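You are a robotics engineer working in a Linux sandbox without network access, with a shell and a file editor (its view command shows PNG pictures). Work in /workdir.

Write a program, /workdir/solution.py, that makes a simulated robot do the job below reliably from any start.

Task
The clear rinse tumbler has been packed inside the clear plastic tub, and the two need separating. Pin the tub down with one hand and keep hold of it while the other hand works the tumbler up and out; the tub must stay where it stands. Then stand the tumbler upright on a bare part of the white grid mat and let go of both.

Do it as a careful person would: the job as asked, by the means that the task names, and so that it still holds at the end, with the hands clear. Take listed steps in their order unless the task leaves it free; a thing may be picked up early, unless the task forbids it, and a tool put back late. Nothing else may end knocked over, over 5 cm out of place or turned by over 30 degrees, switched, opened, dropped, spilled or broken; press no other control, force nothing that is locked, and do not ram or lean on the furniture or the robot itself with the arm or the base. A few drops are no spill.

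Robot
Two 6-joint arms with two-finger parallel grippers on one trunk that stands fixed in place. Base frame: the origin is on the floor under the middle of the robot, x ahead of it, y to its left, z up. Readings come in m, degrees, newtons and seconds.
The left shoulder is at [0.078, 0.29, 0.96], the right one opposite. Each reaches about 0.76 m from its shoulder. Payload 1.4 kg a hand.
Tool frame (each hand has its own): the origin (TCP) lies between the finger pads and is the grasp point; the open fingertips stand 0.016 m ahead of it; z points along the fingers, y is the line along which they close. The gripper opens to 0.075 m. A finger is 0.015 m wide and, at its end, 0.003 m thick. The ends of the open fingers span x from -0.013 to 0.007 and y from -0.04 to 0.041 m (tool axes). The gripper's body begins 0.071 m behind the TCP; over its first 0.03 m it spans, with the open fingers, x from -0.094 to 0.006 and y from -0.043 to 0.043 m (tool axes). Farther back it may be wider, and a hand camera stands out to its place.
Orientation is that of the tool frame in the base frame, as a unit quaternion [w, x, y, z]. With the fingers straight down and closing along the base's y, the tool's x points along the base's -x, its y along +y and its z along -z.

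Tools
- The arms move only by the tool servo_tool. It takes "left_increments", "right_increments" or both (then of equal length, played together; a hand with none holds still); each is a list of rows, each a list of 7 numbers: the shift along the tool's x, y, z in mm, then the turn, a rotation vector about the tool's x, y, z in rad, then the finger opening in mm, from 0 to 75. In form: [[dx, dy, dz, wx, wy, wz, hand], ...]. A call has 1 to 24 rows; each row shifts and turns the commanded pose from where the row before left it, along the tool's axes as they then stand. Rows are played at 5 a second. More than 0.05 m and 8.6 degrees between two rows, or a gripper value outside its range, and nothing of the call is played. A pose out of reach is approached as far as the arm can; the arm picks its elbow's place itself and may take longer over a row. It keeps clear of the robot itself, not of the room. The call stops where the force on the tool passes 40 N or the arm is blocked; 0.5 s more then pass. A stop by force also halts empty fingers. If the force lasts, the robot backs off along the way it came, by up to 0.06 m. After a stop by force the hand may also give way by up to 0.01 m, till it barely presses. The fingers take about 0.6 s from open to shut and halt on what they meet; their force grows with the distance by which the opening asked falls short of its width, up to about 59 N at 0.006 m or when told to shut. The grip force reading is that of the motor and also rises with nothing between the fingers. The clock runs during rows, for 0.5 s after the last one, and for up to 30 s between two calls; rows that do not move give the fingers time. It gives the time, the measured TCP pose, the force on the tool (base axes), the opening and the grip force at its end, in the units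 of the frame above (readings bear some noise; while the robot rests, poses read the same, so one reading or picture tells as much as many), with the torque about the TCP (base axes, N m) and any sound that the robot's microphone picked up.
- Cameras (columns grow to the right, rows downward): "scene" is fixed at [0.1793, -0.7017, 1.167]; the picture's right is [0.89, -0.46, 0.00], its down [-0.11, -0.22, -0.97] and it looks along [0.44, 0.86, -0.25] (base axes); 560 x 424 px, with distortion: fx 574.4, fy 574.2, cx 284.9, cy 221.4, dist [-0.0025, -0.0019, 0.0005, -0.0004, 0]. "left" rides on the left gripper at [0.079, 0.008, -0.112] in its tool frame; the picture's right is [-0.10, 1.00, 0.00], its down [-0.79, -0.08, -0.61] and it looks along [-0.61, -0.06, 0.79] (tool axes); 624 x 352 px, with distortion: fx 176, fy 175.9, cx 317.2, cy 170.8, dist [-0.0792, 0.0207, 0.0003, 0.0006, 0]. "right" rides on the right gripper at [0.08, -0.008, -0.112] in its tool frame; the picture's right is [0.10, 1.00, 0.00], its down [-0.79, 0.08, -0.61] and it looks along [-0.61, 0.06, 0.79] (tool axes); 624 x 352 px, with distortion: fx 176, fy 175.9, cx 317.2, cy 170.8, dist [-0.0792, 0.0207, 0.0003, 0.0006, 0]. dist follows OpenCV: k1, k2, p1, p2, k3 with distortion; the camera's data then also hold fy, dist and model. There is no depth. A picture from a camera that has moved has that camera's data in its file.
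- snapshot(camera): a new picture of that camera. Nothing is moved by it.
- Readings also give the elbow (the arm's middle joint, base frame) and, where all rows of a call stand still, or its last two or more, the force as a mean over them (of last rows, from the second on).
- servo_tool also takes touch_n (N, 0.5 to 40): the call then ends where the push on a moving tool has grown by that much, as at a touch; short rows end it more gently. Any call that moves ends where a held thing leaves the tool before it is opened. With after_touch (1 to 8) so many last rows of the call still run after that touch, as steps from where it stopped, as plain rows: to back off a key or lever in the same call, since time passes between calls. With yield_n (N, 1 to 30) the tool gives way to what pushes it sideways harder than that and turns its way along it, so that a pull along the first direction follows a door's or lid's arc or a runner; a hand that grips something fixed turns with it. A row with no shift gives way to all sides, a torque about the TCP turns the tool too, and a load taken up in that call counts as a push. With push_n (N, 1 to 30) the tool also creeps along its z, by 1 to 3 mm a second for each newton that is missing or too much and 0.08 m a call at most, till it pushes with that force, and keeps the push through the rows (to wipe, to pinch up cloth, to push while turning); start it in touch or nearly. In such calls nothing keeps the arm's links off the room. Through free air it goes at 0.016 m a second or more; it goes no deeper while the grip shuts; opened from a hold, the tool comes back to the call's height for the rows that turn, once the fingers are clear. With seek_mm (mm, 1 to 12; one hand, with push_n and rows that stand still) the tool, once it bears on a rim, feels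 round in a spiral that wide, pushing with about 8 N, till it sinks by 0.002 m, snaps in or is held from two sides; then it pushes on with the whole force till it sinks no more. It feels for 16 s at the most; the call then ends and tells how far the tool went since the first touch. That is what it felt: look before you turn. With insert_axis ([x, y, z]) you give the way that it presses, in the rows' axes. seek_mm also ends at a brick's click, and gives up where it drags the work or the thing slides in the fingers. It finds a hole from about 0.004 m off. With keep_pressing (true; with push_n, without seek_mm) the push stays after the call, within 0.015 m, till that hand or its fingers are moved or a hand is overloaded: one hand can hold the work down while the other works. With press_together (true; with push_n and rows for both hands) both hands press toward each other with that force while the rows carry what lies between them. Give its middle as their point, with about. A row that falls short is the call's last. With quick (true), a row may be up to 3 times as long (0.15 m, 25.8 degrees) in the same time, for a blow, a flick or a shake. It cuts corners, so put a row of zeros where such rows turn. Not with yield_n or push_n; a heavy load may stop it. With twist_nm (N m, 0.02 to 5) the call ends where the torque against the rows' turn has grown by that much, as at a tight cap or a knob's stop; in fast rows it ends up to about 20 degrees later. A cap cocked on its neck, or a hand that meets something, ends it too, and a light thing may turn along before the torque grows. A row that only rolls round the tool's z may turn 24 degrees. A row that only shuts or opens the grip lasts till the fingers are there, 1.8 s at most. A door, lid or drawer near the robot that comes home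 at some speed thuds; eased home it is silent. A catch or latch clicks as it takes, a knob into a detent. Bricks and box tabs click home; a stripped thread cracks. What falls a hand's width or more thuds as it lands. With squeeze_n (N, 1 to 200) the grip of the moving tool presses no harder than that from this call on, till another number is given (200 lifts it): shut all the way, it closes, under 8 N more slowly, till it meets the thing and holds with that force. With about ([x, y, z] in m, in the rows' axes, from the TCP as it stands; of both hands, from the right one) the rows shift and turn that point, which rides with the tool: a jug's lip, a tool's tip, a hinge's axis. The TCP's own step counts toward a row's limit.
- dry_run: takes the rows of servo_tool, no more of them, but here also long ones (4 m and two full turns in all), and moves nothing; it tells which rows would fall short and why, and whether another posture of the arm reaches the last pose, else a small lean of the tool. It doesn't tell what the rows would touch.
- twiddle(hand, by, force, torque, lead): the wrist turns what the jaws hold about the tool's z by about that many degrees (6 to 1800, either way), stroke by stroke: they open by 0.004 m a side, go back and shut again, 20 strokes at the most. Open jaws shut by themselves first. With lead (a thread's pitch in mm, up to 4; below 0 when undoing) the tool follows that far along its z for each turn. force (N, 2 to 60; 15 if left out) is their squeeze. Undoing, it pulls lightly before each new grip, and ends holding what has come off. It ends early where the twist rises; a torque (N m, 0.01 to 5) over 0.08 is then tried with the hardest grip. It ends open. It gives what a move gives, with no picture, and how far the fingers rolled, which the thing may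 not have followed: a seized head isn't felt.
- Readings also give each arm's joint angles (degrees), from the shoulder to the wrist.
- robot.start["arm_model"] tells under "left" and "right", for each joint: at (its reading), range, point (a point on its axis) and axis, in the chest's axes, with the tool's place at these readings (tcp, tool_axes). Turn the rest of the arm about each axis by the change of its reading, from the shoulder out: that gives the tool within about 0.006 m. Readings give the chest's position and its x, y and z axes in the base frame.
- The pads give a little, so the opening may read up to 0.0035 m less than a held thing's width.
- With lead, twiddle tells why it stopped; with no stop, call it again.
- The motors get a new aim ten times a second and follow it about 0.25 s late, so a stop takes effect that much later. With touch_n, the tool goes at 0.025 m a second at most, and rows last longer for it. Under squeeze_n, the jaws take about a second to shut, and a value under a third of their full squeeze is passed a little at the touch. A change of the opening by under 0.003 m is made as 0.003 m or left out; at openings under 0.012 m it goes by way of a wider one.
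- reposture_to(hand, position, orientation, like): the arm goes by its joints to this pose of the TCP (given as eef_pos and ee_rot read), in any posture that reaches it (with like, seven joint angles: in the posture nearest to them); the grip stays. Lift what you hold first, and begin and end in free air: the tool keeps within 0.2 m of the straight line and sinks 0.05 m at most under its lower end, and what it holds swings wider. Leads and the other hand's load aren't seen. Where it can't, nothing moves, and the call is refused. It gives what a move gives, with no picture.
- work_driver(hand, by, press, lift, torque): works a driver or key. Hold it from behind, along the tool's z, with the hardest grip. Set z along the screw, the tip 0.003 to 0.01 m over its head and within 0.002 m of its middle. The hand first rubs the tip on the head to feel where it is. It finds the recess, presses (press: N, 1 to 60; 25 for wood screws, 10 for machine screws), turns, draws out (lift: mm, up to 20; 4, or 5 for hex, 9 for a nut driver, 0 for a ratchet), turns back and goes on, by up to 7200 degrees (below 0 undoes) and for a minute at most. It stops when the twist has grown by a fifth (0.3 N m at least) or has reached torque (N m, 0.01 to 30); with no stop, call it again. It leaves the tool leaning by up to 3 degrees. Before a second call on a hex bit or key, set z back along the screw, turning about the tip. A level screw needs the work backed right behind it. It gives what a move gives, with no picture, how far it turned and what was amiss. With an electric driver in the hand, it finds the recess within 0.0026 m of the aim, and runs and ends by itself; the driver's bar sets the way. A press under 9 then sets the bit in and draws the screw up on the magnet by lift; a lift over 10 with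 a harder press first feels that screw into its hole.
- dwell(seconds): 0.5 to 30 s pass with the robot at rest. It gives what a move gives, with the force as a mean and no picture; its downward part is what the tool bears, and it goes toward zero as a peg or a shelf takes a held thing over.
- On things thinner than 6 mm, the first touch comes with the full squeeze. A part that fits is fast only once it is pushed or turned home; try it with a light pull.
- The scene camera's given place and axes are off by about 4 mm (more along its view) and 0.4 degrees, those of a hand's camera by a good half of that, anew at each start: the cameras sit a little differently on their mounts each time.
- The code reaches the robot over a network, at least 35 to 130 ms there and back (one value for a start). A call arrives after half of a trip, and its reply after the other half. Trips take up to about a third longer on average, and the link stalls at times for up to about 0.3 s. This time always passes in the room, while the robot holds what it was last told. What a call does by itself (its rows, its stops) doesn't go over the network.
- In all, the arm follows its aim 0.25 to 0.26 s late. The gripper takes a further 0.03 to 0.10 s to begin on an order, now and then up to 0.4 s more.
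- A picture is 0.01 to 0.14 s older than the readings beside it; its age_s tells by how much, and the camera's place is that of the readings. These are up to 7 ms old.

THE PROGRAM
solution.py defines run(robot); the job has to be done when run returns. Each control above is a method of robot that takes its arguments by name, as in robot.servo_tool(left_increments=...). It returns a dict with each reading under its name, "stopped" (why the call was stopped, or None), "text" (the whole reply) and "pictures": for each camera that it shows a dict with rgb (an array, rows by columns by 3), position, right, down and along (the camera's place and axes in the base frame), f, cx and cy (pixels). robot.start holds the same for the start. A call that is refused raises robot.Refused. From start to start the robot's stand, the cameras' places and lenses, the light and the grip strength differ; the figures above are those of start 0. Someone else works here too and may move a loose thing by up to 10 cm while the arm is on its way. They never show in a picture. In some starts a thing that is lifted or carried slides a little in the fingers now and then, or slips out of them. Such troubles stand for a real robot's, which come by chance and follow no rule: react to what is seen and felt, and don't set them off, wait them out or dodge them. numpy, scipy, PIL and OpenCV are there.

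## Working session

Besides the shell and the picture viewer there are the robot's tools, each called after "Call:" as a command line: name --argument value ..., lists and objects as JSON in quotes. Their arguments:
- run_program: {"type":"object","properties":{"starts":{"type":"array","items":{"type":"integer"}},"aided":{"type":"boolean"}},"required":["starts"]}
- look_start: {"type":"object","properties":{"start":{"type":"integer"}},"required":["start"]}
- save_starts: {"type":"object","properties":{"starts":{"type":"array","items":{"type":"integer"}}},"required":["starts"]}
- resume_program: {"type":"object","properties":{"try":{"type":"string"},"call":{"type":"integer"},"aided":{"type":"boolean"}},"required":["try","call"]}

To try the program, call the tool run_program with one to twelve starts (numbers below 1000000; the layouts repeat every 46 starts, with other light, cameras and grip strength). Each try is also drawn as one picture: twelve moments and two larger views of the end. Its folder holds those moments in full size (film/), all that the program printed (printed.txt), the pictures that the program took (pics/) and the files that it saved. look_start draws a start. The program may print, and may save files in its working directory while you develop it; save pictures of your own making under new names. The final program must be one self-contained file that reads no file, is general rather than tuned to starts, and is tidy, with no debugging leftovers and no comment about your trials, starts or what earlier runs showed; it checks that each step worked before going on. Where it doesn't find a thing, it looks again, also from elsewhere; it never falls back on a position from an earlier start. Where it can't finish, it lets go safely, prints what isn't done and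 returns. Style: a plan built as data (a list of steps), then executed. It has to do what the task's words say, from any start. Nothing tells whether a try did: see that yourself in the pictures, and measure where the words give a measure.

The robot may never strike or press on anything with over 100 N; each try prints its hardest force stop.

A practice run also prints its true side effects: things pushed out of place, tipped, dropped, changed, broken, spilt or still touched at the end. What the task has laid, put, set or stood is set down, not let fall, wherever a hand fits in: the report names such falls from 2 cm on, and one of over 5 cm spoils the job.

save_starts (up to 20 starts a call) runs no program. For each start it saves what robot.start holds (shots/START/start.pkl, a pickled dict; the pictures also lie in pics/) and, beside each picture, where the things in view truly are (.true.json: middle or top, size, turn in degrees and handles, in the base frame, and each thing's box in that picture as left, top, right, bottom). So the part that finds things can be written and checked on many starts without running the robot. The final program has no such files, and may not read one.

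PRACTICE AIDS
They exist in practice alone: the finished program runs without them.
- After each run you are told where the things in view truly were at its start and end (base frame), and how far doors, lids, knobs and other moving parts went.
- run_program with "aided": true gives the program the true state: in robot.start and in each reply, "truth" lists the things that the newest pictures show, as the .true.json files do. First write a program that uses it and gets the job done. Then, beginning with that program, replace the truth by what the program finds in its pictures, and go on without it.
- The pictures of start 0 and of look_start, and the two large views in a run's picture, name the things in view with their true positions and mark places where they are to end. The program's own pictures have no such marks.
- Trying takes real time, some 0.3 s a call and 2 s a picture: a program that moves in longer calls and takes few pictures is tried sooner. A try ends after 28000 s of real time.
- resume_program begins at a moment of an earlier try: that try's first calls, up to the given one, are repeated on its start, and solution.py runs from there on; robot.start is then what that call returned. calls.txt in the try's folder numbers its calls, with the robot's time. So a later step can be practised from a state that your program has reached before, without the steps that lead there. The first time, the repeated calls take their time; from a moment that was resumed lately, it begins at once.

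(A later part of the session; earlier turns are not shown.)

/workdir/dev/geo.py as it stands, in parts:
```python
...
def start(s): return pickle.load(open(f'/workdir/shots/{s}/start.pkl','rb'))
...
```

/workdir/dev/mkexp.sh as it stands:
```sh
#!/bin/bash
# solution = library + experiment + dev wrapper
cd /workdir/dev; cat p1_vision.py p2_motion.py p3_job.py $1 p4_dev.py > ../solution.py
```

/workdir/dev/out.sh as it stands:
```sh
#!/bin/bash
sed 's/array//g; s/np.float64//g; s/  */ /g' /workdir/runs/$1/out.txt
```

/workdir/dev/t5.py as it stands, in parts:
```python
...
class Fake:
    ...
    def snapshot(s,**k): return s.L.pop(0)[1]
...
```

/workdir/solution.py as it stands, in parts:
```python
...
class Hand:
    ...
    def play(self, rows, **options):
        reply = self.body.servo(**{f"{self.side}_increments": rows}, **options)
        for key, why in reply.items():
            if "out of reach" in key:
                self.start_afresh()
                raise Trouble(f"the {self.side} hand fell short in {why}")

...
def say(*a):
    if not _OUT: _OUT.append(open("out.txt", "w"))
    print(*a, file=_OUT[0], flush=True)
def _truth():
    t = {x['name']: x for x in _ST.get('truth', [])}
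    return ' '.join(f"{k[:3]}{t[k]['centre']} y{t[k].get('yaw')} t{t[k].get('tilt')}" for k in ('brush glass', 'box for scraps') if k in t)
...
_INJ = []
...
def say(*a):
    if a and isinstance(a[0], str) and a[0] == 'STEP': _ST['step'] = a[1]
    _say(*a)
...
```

```bash
cd /workdir; ls runs | tail -12; ls runs/031_141* ; dev/out.sh $(ls runs | grep 031 | head -1) | cut -c1-170 | head -150
```

```text
028_start132
028_start134
028_start137
028_start138
028_start139
029_start138
030_start138
031_start138
031_start140
031_start141
031_start143
031_start148
STEP find the tumbler
 #1 2.5 l move [0.3884 0.1392 0.9694] e[-1.6 -0.8 -0.6] [-0.1 0.2 0.1] F[-0.7, -1.0, 2.1] w0.0259 g0.0 bru[0.495, -0.005, 0.811] y90.0 t0 box[0.495, -0.03, 0.79] y90.0 t0
 look left skew [-3.5 -4.7 0.1]
 sight [0.5015 0.0053 0.8497] [-0. 0.] 0.79 [ 0.5043 -0.0186 0.7527] [-0.12 -0.993] 0.54
STEP find a bare part of the mat
 #3 4.8 l move [0.3906 0.1409 0.9694] e[ 0.6 0.9 -0.6] [ 0.1 -0. -0.1] F[-3.9, 1.7, -1.3] w0.0259 g0.1 bru[0.495, -0.005, 0.811] y90.0 t0 box[0.495, -0.03, 0.79] y90.0 t0
 look left skew [-3.4 -4.7 0.4]
 place [0.608 0.151 0.7594]
 #5 7.5 l move [0.5375 0.1512 0.9086] e[-5.5 0.2 -0.8] [0.2 0.5 0.1] F[-5.6, 1.2, -0.4] w0.0259 g0.1 bru[0.495, -0.005, 0.811] y90.0 t0 box[0.495, -0.03, 0.79] y90.0 t0
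 look left skew [-2.5 -5.1 0.4]
 chosen [0.6305 0.172 0.7558] 0.057
STEP reach for the tumbler
 #7 11.0 r move [ 0.4747 -0.1926 0.9009] e[-0.1 -1.4 0.2] [-0.1 -0.1 0.1] F[-3.9, -0.1, 0.2] w0.0259 g0.1 bru[0.495, -0.005, 0.811] y90.0 t0 box[0.495, -0.03, 0.79] y90.0
 #8 13.1 l move [0.5103 0.0408 0.9377] e[ 6.4 -1.3 1. ] [-0.2 0.1 0.1] F[0.2, 0.1, -0.5] w0.0259 g0.0 bru[0.495, -0.005, 0.811] y90.0 t0 box[0.495, -0.03, 0.79] y90.0 t0
 look left skew [-2.5 -4.8 1. ]
 sight [0.5056 0.0035 0.8462] [-0. -0.] 0.82 [ 0.5058 -0.02 0.7492] [ 0.006 -1. ] 0.57
 tilt 44.0
 #10 15.3 l move [0.5029 0.0405 0.8826] e[-0.4 0.2 1.4] [-0.2 -0.3 0. ] F[0.7, -0.1, 1.8] w0.0259 g0.0 bru[0.495, -0.005, 0.811] y90.0 t0 box[0.495, -0.03, 0.79] y90.0 t0
 look left skew [-3.4 -4.5 1. ]
 close [0.5054 0.0021 0.847 ] [-0. 0.] 0.79 [-0.2 -1.4 0.8]
 #12 17.9 l move [0.5033 0.0389 0.8471] e[ 0.2 -0. 1.1] [-0.5 -0.2 0.1] F[-0.7, 0.3, 1.6] w0.0259 g0.1 bru[0.495, -0.005, 0.811] y90.0 t0 box[0.495, -0.03, 0.79] y90.0 t0
 #13 19.1 l move [0.503 0.0394 0.8343] e[-0.1 0.5 0.3] [-0. -0.3 -0.1] F[-1.3, 1.0, 2.5] w0.0259 g0.0 bru[0.495, -0.005, 0.811] y90.0 t0 box[0.495, -0.03, 0.79] y90.0 t0
STEP pin the tub
 #14 20.9 r move [ 0.4982 -0.0936 0.8967] e[ 0.2 2.7 -1.3] [-0.1 0.1 0. ] F[-7.3, -2.9, -1.4] w0.0259 g0.1 bru[0.495, -0.005, 0.811] y90.0 t0 box[0.495, -0.03, 0.79] y90.
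 look right skew [-0.9 2.1 2.4]
 close [ 0.4929 -0.0019 0.8618] [-0. -0.] 0.84 [-12.5 -4.1 14.8]
 #16 22.6 r move [ 0.4836 -0.0996 0.9129] e[-0.7 0.7 0. ] [-0.1 0.3 0.1] F[-0.2, -0.1, -2.4] w0.0259 g0.1 bru[0.495, -0.005, 0.811] y90.0 t0 box[0.495, -0.03, 0.79] y90.0
 look right skew [-0.9 2.4 2.4]
 close [ 0.494 -0.0044 0.8622] [-0. -0.] 0.8 [ 1.1 -2.5 0.4]
 #18 24.5 r move [ 0.4853 -0.1058 0.8566] e[-0.2 -3. -4.6] [-0.1 0.2 -0.1] F[3.0, 2.4, 2.0] w0.0259 g0.1 bru[0.495, -0.005, 0.811] y90.0 t0 box[0.495, -0.03, 0.79] y90.0 
 #19 25.5 r move [ 0.4856 -0.103 0.8636] e[ 0.1 -0.2 2.4] [ 0. -0. -0.5] F[1.8, 0.2, 1.1] w0.0259 g0.1 bru[0.495, -0.005, 0.811] y90.0 t0 box[0.495, -0.03, 0.79] y90.0 t0
 #20 27.5 r move [ 0.4845 -0.1031 0.8274] e[-1. -0.3 2.2] [ 0.1 -0.2 0.1] F[1.2, -0.7, 1.5] w0.0259 g0.0 bru[0.495, -0.005, 0.811] y90.0 t0 box[0.495, -0.03, 0.79] y90.0 
 #21 28.8 r move [ 0.4854 -0.1029 0.8165] e[-0.1 -0.1 3.3] [ 0.2 -0.5 0. ] F[0.2, -0.6, 2.5] w0.0259 g0.2 bru[0.495, -0.005, 0.811] y90.0 t0 box[0.495, -0.03, 0.79] y90.0
 #22 29.8 r move [ 0.4843 -0.1032 0.8156] e[-1.2 -0.4 2.4] [-0. -0.2 0. ] F[-5.5, -2.5, -0.7] w0.0259 g0.1 bru[0.495, -0.005, 0.811] y90.0 t0 box[0.495, -0.03, 0.79] y90.
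 #23 31.4 r pinch [ 0.4852 -0.1018 0.8158] F[-0.2, 0.5, 1.1] w0.0067 g52.6 bru[0.495, -0.007, 0.812] y90.0 t0 box[0.495, -0.032, 0.79] y90.0 t0
 #24 33.5 r move [ 0.4854 -0.1042 0.8127] e[ 0.2 -2.4 -3.1] [-0.9 -0. 0.1] F[-3.7, -1.6, 11.9] w0.0067 g53.4 bru[0.495, -0.007, 0.813] y90.0 t0 box[0.495, -0.032, 0.79] y
STEP take hold of the tumbler
 #25 35.1 l pinch [0.5031 0.04 0.8333] F[-3.2, 3.4, 3.0] w0.0074 g47.6 bru[0.495, -0.005, 0.814] y90.0 t3 box[0.495, -0.032, 0.79] y90.0 t0
 gap 48
STEP draw the tumbler out
 #26 38.3 l move [0.5037 0.0395 0.8361] e[ 0.6 -0.5 0.8] [-0.3 -0.1 0.1] F[1.1, -1.0, -4.8] w0.0074 g47.7 bru[0.495, -0.006, 0.816] y90.0 t2 box[0.495, -0.032, 0.79] y90.
 pull 4.0 2.8 [-2.5 -1.3 12.3] [ 0.1 -0.1 0.1]
 #27 41.0 l move [0.5031 0.039 0.8379] e[ 0. -1. -0.2] [-0.3 -0.2 0. ] F[1.9, -1.0, -5.8] w0.0074 g46.5 bru[0.495, -0.006, 0.817] y89.0 t2 box[0.495, -0.032, 0.79] y90.0 
 pull 4.0 4.6 [ 1.4 1. 12.2] [ 0.3 -0.2 0.2]
 #28 43.8 l move [0.5035 0.0396 0.8396] e[ 0.4 -0.4 -0.3] [-0.2 0.1 0.1] F[0.9, 0.5, -4.9] w0.007 g45.4 bru[0.494, -0.006, 0.818] y89.0 t2 box[0.495, -0.032, 0.79] y90.0 
 pull 4.0 6.3 [ 2.2 2. 12.2] [ 0.3 -0.3 0.2]
 #29 46.5 l move [0.503 0.0388 0.8407] e[-0.1 -1.2 -0.9] [-0.2 0.1 -0.1] F[3.9, -2.4, -4.6] w0.007 g46.0 bru[0.494, -0.006, 0.819] y89.0 t2 box[0.495, -0.032, 0.79] y90.0
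 pull 4.0 7.4 [ 1.8 1.4 13.4] [ 0.3 -0.3 0.2]
 #30 49.3 l move [0.5031 0.0387 0.8412] e[ 0. -1.3 -1.5] [-0.2 -0. -0.1] F[0.7, -2.0, -4.9] w0.007 g46.2 bru[0.494, -0.006, 0.82] y89.0 t2 box[0.495, -0.032, 0.79] y90.0 
 pull 4.0 7.9 [ 1.3 -0.1 12.7] [ 0.5 -0.3 0.1]
 #31 52.1 l move [0.5035 0.0399 0.8422] e[ 0.4 -0.1 -1. ] [-0.3 0.2 -0. ] F[2.2, 0.0, -5.7] w0.007 g51.9 bru[0.494, -0.006, 0.821] y90.0 t2 box[0.495, -0.032, 0.79] y90.0
 pull 5.0 8.9 [ 0.6 1.1 12.9] [ 0.5 -0.5 0.1]
 #32 54.8 l move [0.5027 0.0387 0.8427] e[-0.4 -1.3 -1.5] [-0.2 0.2 -0.1] F[1.6, -1.4, -5.3] w0.007 g51.1 bru[0.494, -0.006, 0.821] y90.0 t2 box[0.495, -0.032, 0.79] y90.
 pull 5.0 9.4 [ 2.1 1.5 12.5] [ 0.5 -0.5 0.1]
 #33 57.6 l move [0.5026 0.0396 0.8435] e[-0.5 -0.4 -1.2] [-0.1 0.2 -0.1] F[1.7, -1.3, -5.1] w0.007 g51.5 bru[0.494, -0.006, 0.822] y90.0 t2 box[0.495, -0.033, 0.79] y90.
 pull 5.0 10.2 [ 1.2 -0.2 12.9] [ 0.5 -0.6 0.1]
 #34 60.3 l move [0.5027 0.0398 0.8441] e[-0.4 -0.2 -1.4] [-0.2 0.2 0. ] F[3.1, -2.0, -6.3] w0.007 g51.1 bru[0.494, -0.006, 0.823] y90.0 t2 box[0.495, -0.033, 0.79] y90.0
 pull 5.0 10.8 [ 0.8 1.8 13.2] [ 0.5 -0.7 0.1]
 #35 63.1 l move [0.5015 0.0386 0.845 ] e[-1.6 -1.4 -1.1] [-0. 0.4 -0. ] F[3.2, -1.4, -6.2] w0.007 g51.6 bru[0.494, -0.006, 0.823] y90.0 t2 box[0.494, -0.033, 0.79] y91.0
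 pull 5.0 11.7 [ 0.8 0.5 12.8] [ 0.5 -0.7 0.1]
 #36 65.9 l move [0.502 0.0393 0.8452] e[-1.1 -0.7 -1.8] [-0.1 0.4 0.1] F[4.7, -2.8, -4.6] w0.007 g50.9 bru[0.494, -0.006, 0.824] y90.0 t2 box[0.495, -0.033, 0.79] y91.0 
 pull 5.0 11.9 [ 1.8 0.4 12.9] [ 0.5 -0.8 0.1]
 #37 68.6 l move [0.5023 0.0402 0.847 ] e[-0.8 0.2 -0.2] [-0.2 0.4 0. ] F[3.7, -2.8, -6.9] w0.007 g50.7 bru[0.494, -0.006, 0.825] y90.0 t2 box[0.495, -0.033, 0.79] y91.0 
 pull 6.0 13.7 [ 0.4 1.2 12.9] [ 0.5 -0.8 0.1]
 #38 71.4 l move [0.5026 0.0392 0.8548] e[-0.5 -0.8 5.8] [-0.4 -0.4 -0.2] F[1.5, -1.9, -4.9] w0.007 g50.4 bru[0.494, -0.007, 0.833] y90.0 t3 box[0.495, -0.033, 0.79] y91.
 pull 6.0 21.5 [ 0.8 0.3 11.8] [ 0.5 -0.9 0.2]
 #39 74.2 l move [0.5038 0.0401 0.859 ] e[0.7 0.1 2.2] [0. 0. 0.] F[0.3, -0.8, -5.1] w0.007 g50.6 bru[0.495, -0.007, 0.838] y90.0 t2 box[0.495, -0.033, 0.79] y90.0 t0
 pull 6.0 25.7 [ 0.6 1.5 12.9] [ 0.5 -0.9 0.2]
 #40 75.7 l move [0.5003 0.0432 0.8789] e[-2.8 3.2 -4.4] [ 0.8 1. -0.1] F[-5.2, 4.1, -4.9] w0.007 g50.1 bru[0.491, -0.004, 0.857] y90.0 t1 box[0.495, -0.033, 0.79] y91.0 
 #41 77.5 l move [0.4988 0.0437 0.9108] e[-1.5 0.5 -0.2] [0.4 0.2 0.3] F[0.2, -0.3, -4.3] w0.007 g50.9 bru[0.49, -0.003, 0.889] y89.0 t1 box[0.495, -0.033, 0.79] y91.0 t0
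STEP carry it to the mat
 #42 79.9 l move [0.5658 0.1288 0.913 ] e[-2.9 -0. 2. ] [-0. -0.1 -0.1] F[-5.7, 1.3, -2.4] w0.007 g50.4 bru[0.558, 0.086, 0.893] y89.0 t2 box[0.495, -0.033, 0.79] y91.0 t
 look left skew [-3.1 -5.6 -0.3]
 room 0.0497 0.752 [0.6395 0.169 0.752 ]
 #44 82.4 l move [0.6309 0.2078 0.9133] e[ 2.7 -1. 2.3] [-0.1 -0.3 -0.3] F[-8.1, 0.9, -3.2] w0.0059 g57.1 bru[0.627, 0.168, 0.893] y93.0 t5 box[0.495, -0.033, 0.79] y91.0
STEP set it down
 #45 84.0 l move [0.6281 0.2085 0.8704] e[-0.1 -0.3 0.6] [-0.1 -0.1 -0. ] F[-0.1, -0.3, -0.9] w0.0059 g57.5 bru[0.625, 0.169, 0.851] y93.0 t5 box[0.495, -0.033, 0.79] y91
 look left skew [-1.7 -7.8 1.1]
 mat z 0.7526 0.7558
 #47 86.2 l move [0.6285 0.2081 0.8481] e[ 0.3 -0.7 1.5] [-0.3 -0.3 0.2] F[-6.1, 0.2, -2.3] w0.0059 g57.1 bru[0.624, 0.168, 0.829] y92.0 t4 box[0.495, -0.033, 0.79] y91.0
 #48 88.5 l move [0.6281 0.2098 0.8291] e[-0.1 1. 0.5] [ 0.1 -0.2 -0.1] F[-3.3, -0.6, -0.6] w0.0059 g57.1 bru[0.623, 0.17, 0.81] y91.0 t3 box[0.495, -0.033, 0.79] y91.0 t
 down 3 1.7 0.5 bru[0.623, 0.17, 0.81] y91
 #49 90.1 l move [0.6279 0.2094 0.8291] e[-0.3 0.6 5.5] [ 0.1 -0.2 -0.1] F[-2.5, -0.6, 1.6] w0.0059 g57.1 bru[0.623, 0.17, 0.81] y91.0 t3 box[0.495, -0.033, 0.79] y91.0 t
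 down 8 3.9 5.5 bru[0.623, 0.17, 0.81] y91
 #50 92.0 l move [0.6278 0.2093 0.829 ] e[-0.4 0.5 10.4] [ 0.1 -0.2 -0.1] F[0.4, -1.0, 2.6] w0.0059 g57.0 bru[0.623, 0.17, 0.81] y91.0 t3 box[0.495, -0.033, 0.79] y91.0 t
 down 13 4.9 10.4 bru[0.623, 0.17, 0.81] y91
 #51 93.2 l move [0.6274 0.2096 0.8288] e[-0.4 0.3 -0.2] [ 0.2 -0. -0.1] F[0.6, 0.4, 2.9] w0.0059 g56.6 bru[0.623, 0.17, 0.81] y91.0 t3 box[0.495, -0.033, 0.79] y91.0 t0
STEP let go of the tumbler
 #52 94.8 l open [0.6304 0.2093 0.8299] F[-0.3, -1.2, 2.7] w0.0259 g0.0 bru[0.626, 0.169, 0.808] y93.0 t0 box[0.495, -0.033, 0.79] y91.0 t0
 #53 96.7 l move [0.6347 0.2091 0.8637] e[ 4.3 -0.2 -6.2] [-0. -0.6 0.1] F[-0.4, 0.6, -2.7] w0.0259 g0.0 bru[0.626, 0.169, 0.808] y93.0 t0 box[0.495, -0.033, 0.79] y91.0 
 #54 98.3 l move [0.585 0.214 0.9149] e[0.3 2.5 2.3] [ 0.1 -0.4 -0.4] F[4.2, 0.6, 0.3] w0.0259 g0.0 bru[0.626, 0.169, 0.808] y93.0 t0 box[0.495, -0.033, 0.79] y91.0 t0
 look left skew [-3.8 -6.3 0.4]
 sight [0.634 0.1667 0.843 ] [-0. 0.] 0.6 [ 0.4942 -0.0279 0.7652] [ 0.006 -1. ] 0.57
 stands [ 3.5 -5.3 -4.8] 0.0
STEP let go of the tub
 #56 101.0 r move [ 0.4866 -0.1033 0.8159] e[0.7 2.3 3.1] [ 0.7 -0.1 0.1] F[-2.6, -1.0, 1.7] w0.0067 g52.7 bru[0.626, 0.169, 0.808] y93.0 t0 box[0.495, -0.032, 0.79] y91.
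 #57 102.6 r open [ 0.4869 -0.1034 0.8152] F[-0.6, -0.1, 0.6] w0.0255 g0.1 bru[0.626, 0.169, 0.808] y93.0 t0 box[0.495, -0.032, 0.79] y91.0 t0
 #58 104.5 r move [ 0.4858 -0.1033 0.8526] e[-1.1 0.1 -2.6] [-0. 0.2 0.1] F[0.8, 0.4, -2.2] w0.0255 g0.1 bru[0.626, 0.169, 0.808] y93.0 t0 box[0.495, -0.032, 0.79] y91.0 
 #59 106.1 r move [ 0.4768 -0.109 0.9236] e[0.1 0.2 1.8] [ 0.1 -0.1 0.1] F[0.0, 0.2, -1.8] w0.0255 g0.0 bru[0.626, 0.169, 0.808] y93.0 t0 box[0.495, -0.032, 0.79] y91.0 t
STEP make sure that the tub is where it stood
 #60 107.1 r move [ 0.4856 -0.1018 0.917 ] e[0.1 1. 3.8] [ 0.6 -0.7 0.2] F[-5.9, -1.8, -1.1] w0.0255 g0.0 bru[0.626, 0.169, 0.808] y93.0 t0 box[0.495, -0.032, 0.79] y91.0
 look right skew [-1.1 2.2 2.2]
 tub [-4.5 -3.5 0. ] 0.68
cpu 5.887200738ls: cannot access 'runs/031_141*': No such file or directory
```

```bash
cd /workdir; cat > dev/e10.py <<'EOF'

_job_run = run
def run(robot):
    import os, re
    m = re.search(r'start(\d+)', os.getcwd())
    n = int(m.group(1)) if m else int(abs(robot.start['left_joint angles'][1] * 10 + robot.start['right_joint angles'][3] * 10))
    where = ['over tub', 'beside', 'over place'][n % 3]
    def drop(job):
        h = job.picker
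        say('INJECT', where, os.getcwd(), _truth())
        h.play([[0] * 7] * 8, squeeze_n=1)
        say('INJECT w', h.width, _truth())
        if h.holds_wall:
            h.play([[0] * 6 + [9]] * 3)
        h.play([[0] * 7] * 3, squeeze_n=50)
        h.body.robot.snapshot(camera='scene')
        say('INJECT w', h.width, _truth())
    _INJ.append((where, drop))
    _job_run(robot)
EOF
dev/mkexp.sh e10.py; python -m py_compile solution.py; rm -rf __pycache__
```

```text
(no output)
```

Call:
run_program --starts '[150,151,152,153,154,155]' --aided true

```text
start 150: the program ran to its end; ended at 153 s after 94 calls; force stops 0; side effects: brush glass tipped; brush glass was dropped, not set down; picture: runs/032_start150/film.png
truly, at the start (base frame, m): box for scraps middle [0.445, 0.02, 0.79], turned 90.0 degrees; brush glass middle [0.445, 0.045, 0.811], turned 90.0 degrees; grid mat middle [0.654, 0.1, 0.761], turned 90.0 degrees; lid middle [0.37, -0.22, 0.773], turned 90.0 degrees; lid of the pale pink ink cube middle [0.603, 0.31, 0.778], turned 102.0 degrees; pale pink ink cube middle [0.603, 0.31, 0.772], turned 102.0 degrees
truly, at the end (base frame, m): box for scraps middle [0.446, 0.016, 0.79], turned 91.0 degrees; brush glass middle [0.453, 0.044, 0.842], turned 95.0 degrees; grid mat middle [0.654, 0.1, 0.761], turned 90.0 degrees; lid middle [0.37, -0.22, 0.773], turned 90.0 degrees; lid of the pale pink ink cube middle [0.603, 0.31, 0.778], turned 102.0 degrees; lid of the blush ink cube middle [0.646, -0.156, 0.776], turned 60.0 degrees; pale pink ink cube middle [0.603, 0.31, 0.772], turned 102.0 degrees; blush ink cube middle [0.646, -0.156, 0.77], turned 60.0 degrees; oblong acrylic block middle [0.688, 0.202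, 0.767], turned 83.0 degrees; sealed pack of lily dies middle [0.613, 0.347, 0.762], turned 86.0 degrees; lid of the clear case of red inks middle [0.689, -0.181, 0.781], turned to -0.0 degrees (shut 0.0, open 150.0); clear case of red inks middle [0.681, -0.176, 0.766], turned 60.0 degrees; sheet of card with two stamped lilies middle [0.686, 0.046, 0.762], its own corners [[0.824, -0.064, 0.762], [0.827, 0.151, 0.762], [0.548, 0.156, 0.762], [0.544, -0.06, 0.762]], 100% lying open; lid of the vermilion ink cube middle [0.706, -0.191, 0.776], turned 150.0 degrees; vermilion ink cube middle [0.706, -0.191, 0.77], turned 150.0 degrees; solid lily stamp middle [0.654, 0.378, 0.763], turned 22.0 degrees
truly, parts that move: lid of the clear case of red inks turns from 0 (shut) to 150 (open) degrees: -0 at the start, -0 to -0 on the way, -0 at the end
Could not carry it to the mat: the tumbler has left the fingers.
Could not find the tumbler: no standing tumbler is to be seen.
Could not find the tumbler: no standing tumbler is to be seen.
Could not find the tumbler: no standing tumbler is to be seen.
Could not find the tumbler: no standing tumbler is to be seen.
Could not find the tumbler: no standing tumbler is to be seen.
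Could not find the tumbler: no standing tumbler is to be seen.
Not done: find the tumbler, find a bare part of the mat, reach for the tumbler, pin the tub, take hold of the tumbler, draw the tumbler out, carry it to the mat, set it down, let go of the tumbler, let go of the tub, make sure that the tub is where it stood.

start 151: the program ran to its end; ended at 124 s after 78 calls; force stops 0; side effects: none; picture: runs/032_start151/film.png
truly, at the start (base frame, m): box for scraps middle [0.445, -0.08, 0.79], turned 90.0 degrees; brush glass middle [0.445, -0.055, 0.811], turned 90.0 degrees; grid mat middle [0.654, -0.001, 0.761], turned 90.0 degrees; lid middle [0.37, -0.32, 0.773], turned 90.0 degrees; lid of the blush ink cube middle [0.646, -0.257, 0.776], turned 60.0 degrees; lid of the pale pink ink cube middle [0.603, 0.21, 0.778], turned 102.0 degrees; blush ink cube middle [0.646, -0.257, 0.77], turned 60.0 degrees; pale pink ink cube middle [0.603, 0.21, 0.772], turned 102.0 degrees
truly, at the end (base frame, m): box for scraps middle [0.448, -0.077, 0.79], turned 90.0 degrees; brush glass middle [0.576, 0.119, 0.808], turned 71.0 degrees; grid mat middle [0.654, -0.001, 0.761], turned 90.0 degrees; lid of the pale pink ink cube middle [0.603, 0.21, 0.778], turned 102.0 degrees; pale pink ink cube middle [0.603, 0.21, 0.772], turned 102.0 degrees; sealed pack of lily dies middle [0.613, 0.246, 0.762], turned 86.0 degrees; lid middle [0.37, -0.32, 0.773], turned 90.0 degrees; oblong acrylic block middle [0.688, 0.102, 0.767], turned 82.0 degrees; solid lily stamp middle [0.655, 0.278, 0.763], turned 22.0 degrees; lily shading stamp middle [0.722, 0.27, 0.775], turned -66.0 degrees; lid of the blush ink cube middle [0.646, -0.257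, 0.776], turned 60.0 degrees; square acrylic block middle [0.721, 0.27, 0.768], turned 114.0 degrees; blush ink cube middle [0.646, -0.257, 0.77], turned 60.0 degrees; long border stamp middle [0.762, 0.156, 0.765], turned 62.0 degrees; bud cluster stamp middle [0.782, 0.143, 0.764], turned 62.0 degrees; short border stamp middle [0.78, 0.112, 0.764], turned 152.0 degrees
truly, parts that move: lid of the clear case of red inks turns from 0 (shut) to 150 (open) degrees: -0 at the start, -0 to -0 on the way, -0 at the end; clear door of the stamping platform turns from 0 (shut) to 170 (open) degrees: -0.3 at the start, -0.3 to -0.3 on the way, -0.3 at the end
Could not carry it to the mat: the tumbler has left the fingers.
The tumbler stands on the mat and the tub is where it stood.

start 152: the program ran to its end; ended at 132 s after 81 calls; force stops 0; side effects: brush glass was dropped, not set down; picture: runs/032_start152/film.png
truly, at the start (base frame, m): box for scraps middle [0.445, -0.03, 0.79], turned 90.0 degrees; brush glass middle [0.445, -0.005, 0.811], turned 90.0 degrees; grid mat middle [0.654, 0.05, 0.761], turned 90.0 degrees; lid middle [0.37, -0.27, 0.773], turned 90.0 degrees; lid of the pale pink ink cube middle [0.603, 0.26, 0.778], turned 102.0 degrees; pale pink ink cube middle [0.603, 0.26, 0.772], turned 102.0 degrees; lid of the blush ink cube middle [0.646, -0.206, 0.776], turned 60.0 degrees; blush ink cube middle [0.646, -0.206, 0.77], turned 60.0 degrees; sealed pack of lily dies middle [0.613, 0.297, 0.762], turned 86.0 degrees; bar magnet middle [0.492, -0.461, 0.769], turned 90.0 degrees
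truly, at the end (base frame, m): box for scraps middle [0.444, -0.03, 0.79], turned 92.0 degrees; brush glass middle [0.574, 0.167, 0.808], turned 93.0 degrees; grid mat middle [0.654, 0.05, 0.761], turned 90.0 degrees; lid of the pale pink ink cube middle [0.603, 0.26, 0.778], turned 102.0 degrees; pale pink ink cube middle [0.603, 0.26, 0.772], turned 102.0 degrees; sealed pack of lily dies middle [0.613, 0.297, 0.762], turned 86.0 degrees; lid middle [0.37, -0.27, 0.773], turned 90.0 degrees; oblong acrylic block middle [0.688, 0.152, 0.767], turned 83.0 degrees; solid lily stamp middle [0.655, 0.328, 0.763], turned 22.0 degrees; lid of the blush ink cube middle [0.646, -0.206, 0.776], turned 60.0 degrees; blush ink cube middle [0.646, -0.206, 0.77], turned 60.0 degrees; lily shading stamp middle [0.721, 0.32, 0.775], turned -66.0 degrees; square acrylic block middle [0.721, 0.32, 0.768], turned 114.0 degrees; long border stamp middle [0.762, 0.206, 0.765], turned 62.0 degrees; bud cluster stamp middle [0.782, 0.193, 0.764], turned 62.0 degrees; short border stamp middle [0.78, 0.162, 0.764], turned 152.0 degrees
truly, parts that move: lid of the clear case of red inks turns from 0 (shut) to 150 (open) degrees: -0 at the start, -0 to -0 on the way, -0 at the end; clear door of the stamping platform turns from 0 (shut) to 170 (open) degrees: -0.3 at the start, -0.3 to -0.3 on the way, -0.3 at the end
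Could not carry it to the mat: the tumbler has left the fingers.
The tumbler stands on the mat and the tub is where it stood.

start 153: the program ran to its end; ended at 136 s after 85 calls; force stops 0; side effects: none; picture: runs/032_start153/film.png
truly, at the start (base frame, m): box for scraps middle [0.495, -0.03, 0.79], turned 90.0 degrees; brush glass middle [0.495, -0.005, 0.811], turned 90.0 degrees; grid mat middle [0.704, 0.049, 0.761], turned 90.0 degrees; lid middle [0.42, -0.27, 0.773], turned 90.0 degrees; lid of the pale pink ink cube middle [0.653, 0.26, 0.778], turned 102.0 degrees; pale pink ink cube middle [0.653, 0.26, 0.772], turned 102.0 degrees
truly, at the end (base frame, m): box for scraps middle [0.488, -0.032, 0.79], turned 105.0 degrees; brush glass middle [0.485, -0.018, 0.82], turned 109.0 degrees; grid mat middle [0.704, 0.049, 0.761], turned 90.0 degrees; lid middle [0.42, -0.27, 0.773], turned 90.0 degrees; lid of the blush ink cube middle [0.696, -0.207, 0.776], turned 60.0 degrees; lid of the pale pink ink cube middle [0.653, 0.26, 0.778], turned 102.0 degrees; blush ink cube middle [0.696, -0.207, 0.77], turned 60.0 degrees; pale pink ink cube middle [0.653, 0.26, 0.772], turned 102.0 degrees; sealed pack of lily dies middle [0.663, 0.296, 0.762], turned 86.0 degrees; lid of the clear case of red inks middle [0.739, -0.231, 0.781], turned to -0.0 degrees (shut 0.0, open 150.0); clear case of red inks middle [0.731, -0.226, 0.766], turned 60.0 degrees; sheet of card with two stamped lilies middle [0.736, -0.005, 0.762], its own corners [[0.874, -0.115, 0.762], [0.877, 0.101, 0.762], [0.598, 0.105, 0.762], [0.594, -0.11, 0.762]], 100% lying open; oblong acrylic block middle [0.738, 0.152, 0.767], turned 82.0 degrees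; lid of the vermilion ink cube middle [0.756, -0.241, 0.776], turned 150.0 degrees; vermilion ink cube middle [0.756, -0.241, 0.77], turned 150.0 degrees; solid lily stamp middle [0.705, 0.328, 0.763], turned 22.0 degrees
truly, parts that move: lid of the clear case of red inks turns from 0 (shut) to 150 (open) degrees: -0 at the start, -0 to -0 on the way, -0 at the end
Could not reach for the tumbler: the right hand cannot reach [ 0.689 -0.102  0.902].
Could not draw the tumbler out: stopped in row 4 (left hand): the held thing left the tool; the commanded pose is now the measured one.
Could not find the tumbler: no standing tumbler is to be seen.
Could not find the tumbler: no standing tumbler is to be seen.
Could not find the tumbler: no standing tumbler is to be seen.
Could not find the tumbler: no standing tumbler is to be seen.
Could not find the tumbler: no standing tumbler is to be seen.
Not done: find the tumbler, find a bare part of the mat, reach for the tumbler, pin the tub, take hold of the tumbler, draw the tumbler out, carry it to the mat, set it down, let go of the tumbler, let go of the tub, make sure that the tub is where it stood.

start 154: the program ran to its end; ended at 127 s after 76 calls; force stops 0; side effects: none; picture: runs/032_start154/film.png
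truly, at the start (base frame, m): box for scraps middle [0.395, -0.03, 0.79], turned 90.0 degrees; brush glass middle [0.395, -0.005, 0.811], turned 90.0 degrees; grid mat middle [0.604, 0.05, 0.761], turned 90.0 degrees; lid middle [0.32, -0.27, 0.773], turned 90.0 degrees; lid of the pale pink ink cube middle [0.553, 0.26, 0.778], turned 102.0 degrees; pale pink ink cube middle [0.553, 0.26, 0.772], turned 102.0 degrees; lid of the blush ink cube middle [0.596, -0.206, 0.776], turned 60.0 degrees; blush ink cube middle [0.596, -0.206, 0.77], turned 60.0 degrees; sealed pack of lily dies middle [0.563, 0.297, 0.762], turned 86.0 degrees; lid of the clear case of red inks middle [0.639, -0.231, 0.781], turned to -0.0 degrees (shut 0.0, open 150.0); clear case of red inks middle [0.631, -0.226, 0.766], turned 60.0 degrees; oblong acrylic block middle [0.638, 0.152, 0.767], turned 83.0 degrees; bar magnet middle [0.442, -0.461, 0.769], turned 90.0 degrees; solid lily stamp middle [0.604, 0.328, 0.763], turned 22.0 degrees; lid of the vermilion ink cube middle [0.656, -0.241, 0.776], turned 150.0 degrees; sheet of card with two stamped lilies middle [0.636, -0.004, 0.762], its own corners [[0.774, -0.114, 0.762], [0.777, 0.101, 0.762], [0.498, 0.106, 0.762], [0.494, -0.11, 0.762]], 100% lying open
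truly, at the end (base frame, m): box for scraps middle [0.396, -0.023, 0.79], turned 91.0 degrees; brush glass middle [0.521, 0.17, 0.808], turned 85.0 degrees; grid mat middle [0.604, 0.05, 0.761], turned 90.0 degrees; lid of the pale pink ink cube middle [0.553, 0.26, 0.778], turned 102.0 degrees; pale pink ink cube middle [0.553, 0.26, 0.772], turned 102.0 degrees; sealed pack of lily dies middle [0.563, 0.297, 0.762], turned 86.0 degrees; lid middle [0.32, -0.27, 0.773], turned 90.0 degrees; oblong acrylic block middle [0.638, 0.152, 0.767], turned 83.0 degrees; solid lily stamp middle [0.605, 0.328, 0.763], turned 22.0 degrees; lid of the blush ink cube middle [0.596, -0.206, 0.776], turned 60.0 degrees; blush ink cube middle [0.596, -0.206, 0.77], turned 60.0 degrees; lily shading stamp middle [0.671, 0.32, 0.775], turned -66.0 degrees; square acrylic block middle [0.671, 0.32, 0.768], turned 114.0 degrees; long border stamp middle [0.712, 0.206, 0.765], turned 62.0 degrees; bud cluster stamp middle [0.732, 0.193, 0.764], turned 62.0 degrees; short border stamp middle [0.73, 0.162, 0.764], turned 152.0 degrees
truly, parts that move: lid of the clear case of red inks turns from 0 (shut) to 150 (open) degrees: -0 at the start, -0 to -0 on the way, -0 at the end; clear door of the stamping platform turns from 0 (shut) to 170 (open) degrees: -0.3 at the start, -0.3 to -0.3 on the way, -0.3 at the end
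Could not carry it to the mat: the tumbler has left the fingers.
The tumbler stands on the mat and the tub is where it stood.

start 155: the program ran to its end; ended at 128 s after 80 calls; force stops 0; side effects: none; picture: runs/032_start155/film.png
truly, at the start (base frame, m): box for scraps middle [0.445, 0.02, 0.79], turned 90.0 degrees; brush glass middle [0.445, 0.045, 0.811], turned 90.0 degrees; grid mat middle [0.654, 0.1, 0.761], turned 90.0 degrees; lid middle [0.37, -0.22, 0.773], turned 90.0 degrees; lid of the pale pink ink cube middle [0.603, 0.31, 0.778], turned 102.0 degrees; pale pink ink cube middle [0.603, 0.31, 0.772], turned 102.0 degrees
truly, at the end (base frame, m): box for scraps middle [0.446, 0.021, 0.79], turned 91.0 degrees; brush glass middle [0.574, 0.219, 0.808], turned 91.0 degrees; grid mat middle [0.654, 0.1, 0.761], turned 90.0 degrees; lid of the pale pink ink cube middle [0.603, 0.31, 0.778], turned 102.0 degrees; pale pink ink cube middle [0.603, 0.31, 0.772], turned 102.0 degrees; sealed pack of lily dies middle [0.613, 0.347, 0.762], turned 86.0 degrees; lid middle [0.37, -0.22, 0.773], turned 90.0 degrees; oblong acrylic block middle [0.688, 0.202, 0.767], turned 83.0 degrees; solid lily stamp middle [0.655, 0.378, 0.763], turned 22.0 degrees; lid of the blush ink cube middle [0.646, -0.156, 0.776], turned 60.0 degrees; blush ink cube middle [0.646, -0.156, 0.77], turned 60.0 degrees; lily shading stamp middle [0.721, 0.37, 0.775], turned -66.0 degrees; square acrylic block middle [0.721, 0.37, 0.768], turned 114.0 degrees; long border stamp middle [0.762, 0.256, 0.765], turned 62.0 degrees; bud cluster stamp middle [0.782, 0.243, 0.764], turned 62.0 degrees; short border stamp middle [0.78, 0.212, 0.764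], turned 152.0 degrees
truly, parts that move: lid of the clear case of red inks turns from 0 (shut) to 150 (open) degrees: -0 at the start, -0 to -0 on the way, -0 at the end; clear door of the stamping platform turns from 0 (shut) to 170 (open) degrees: -0.3 at the start, -0.3 to -0.3 on the way, -0.3 at the end
Could not carry it to the mat: the tumbler has left the fingers.
The tumbler stands on the mat and the tub is where it stood.
```

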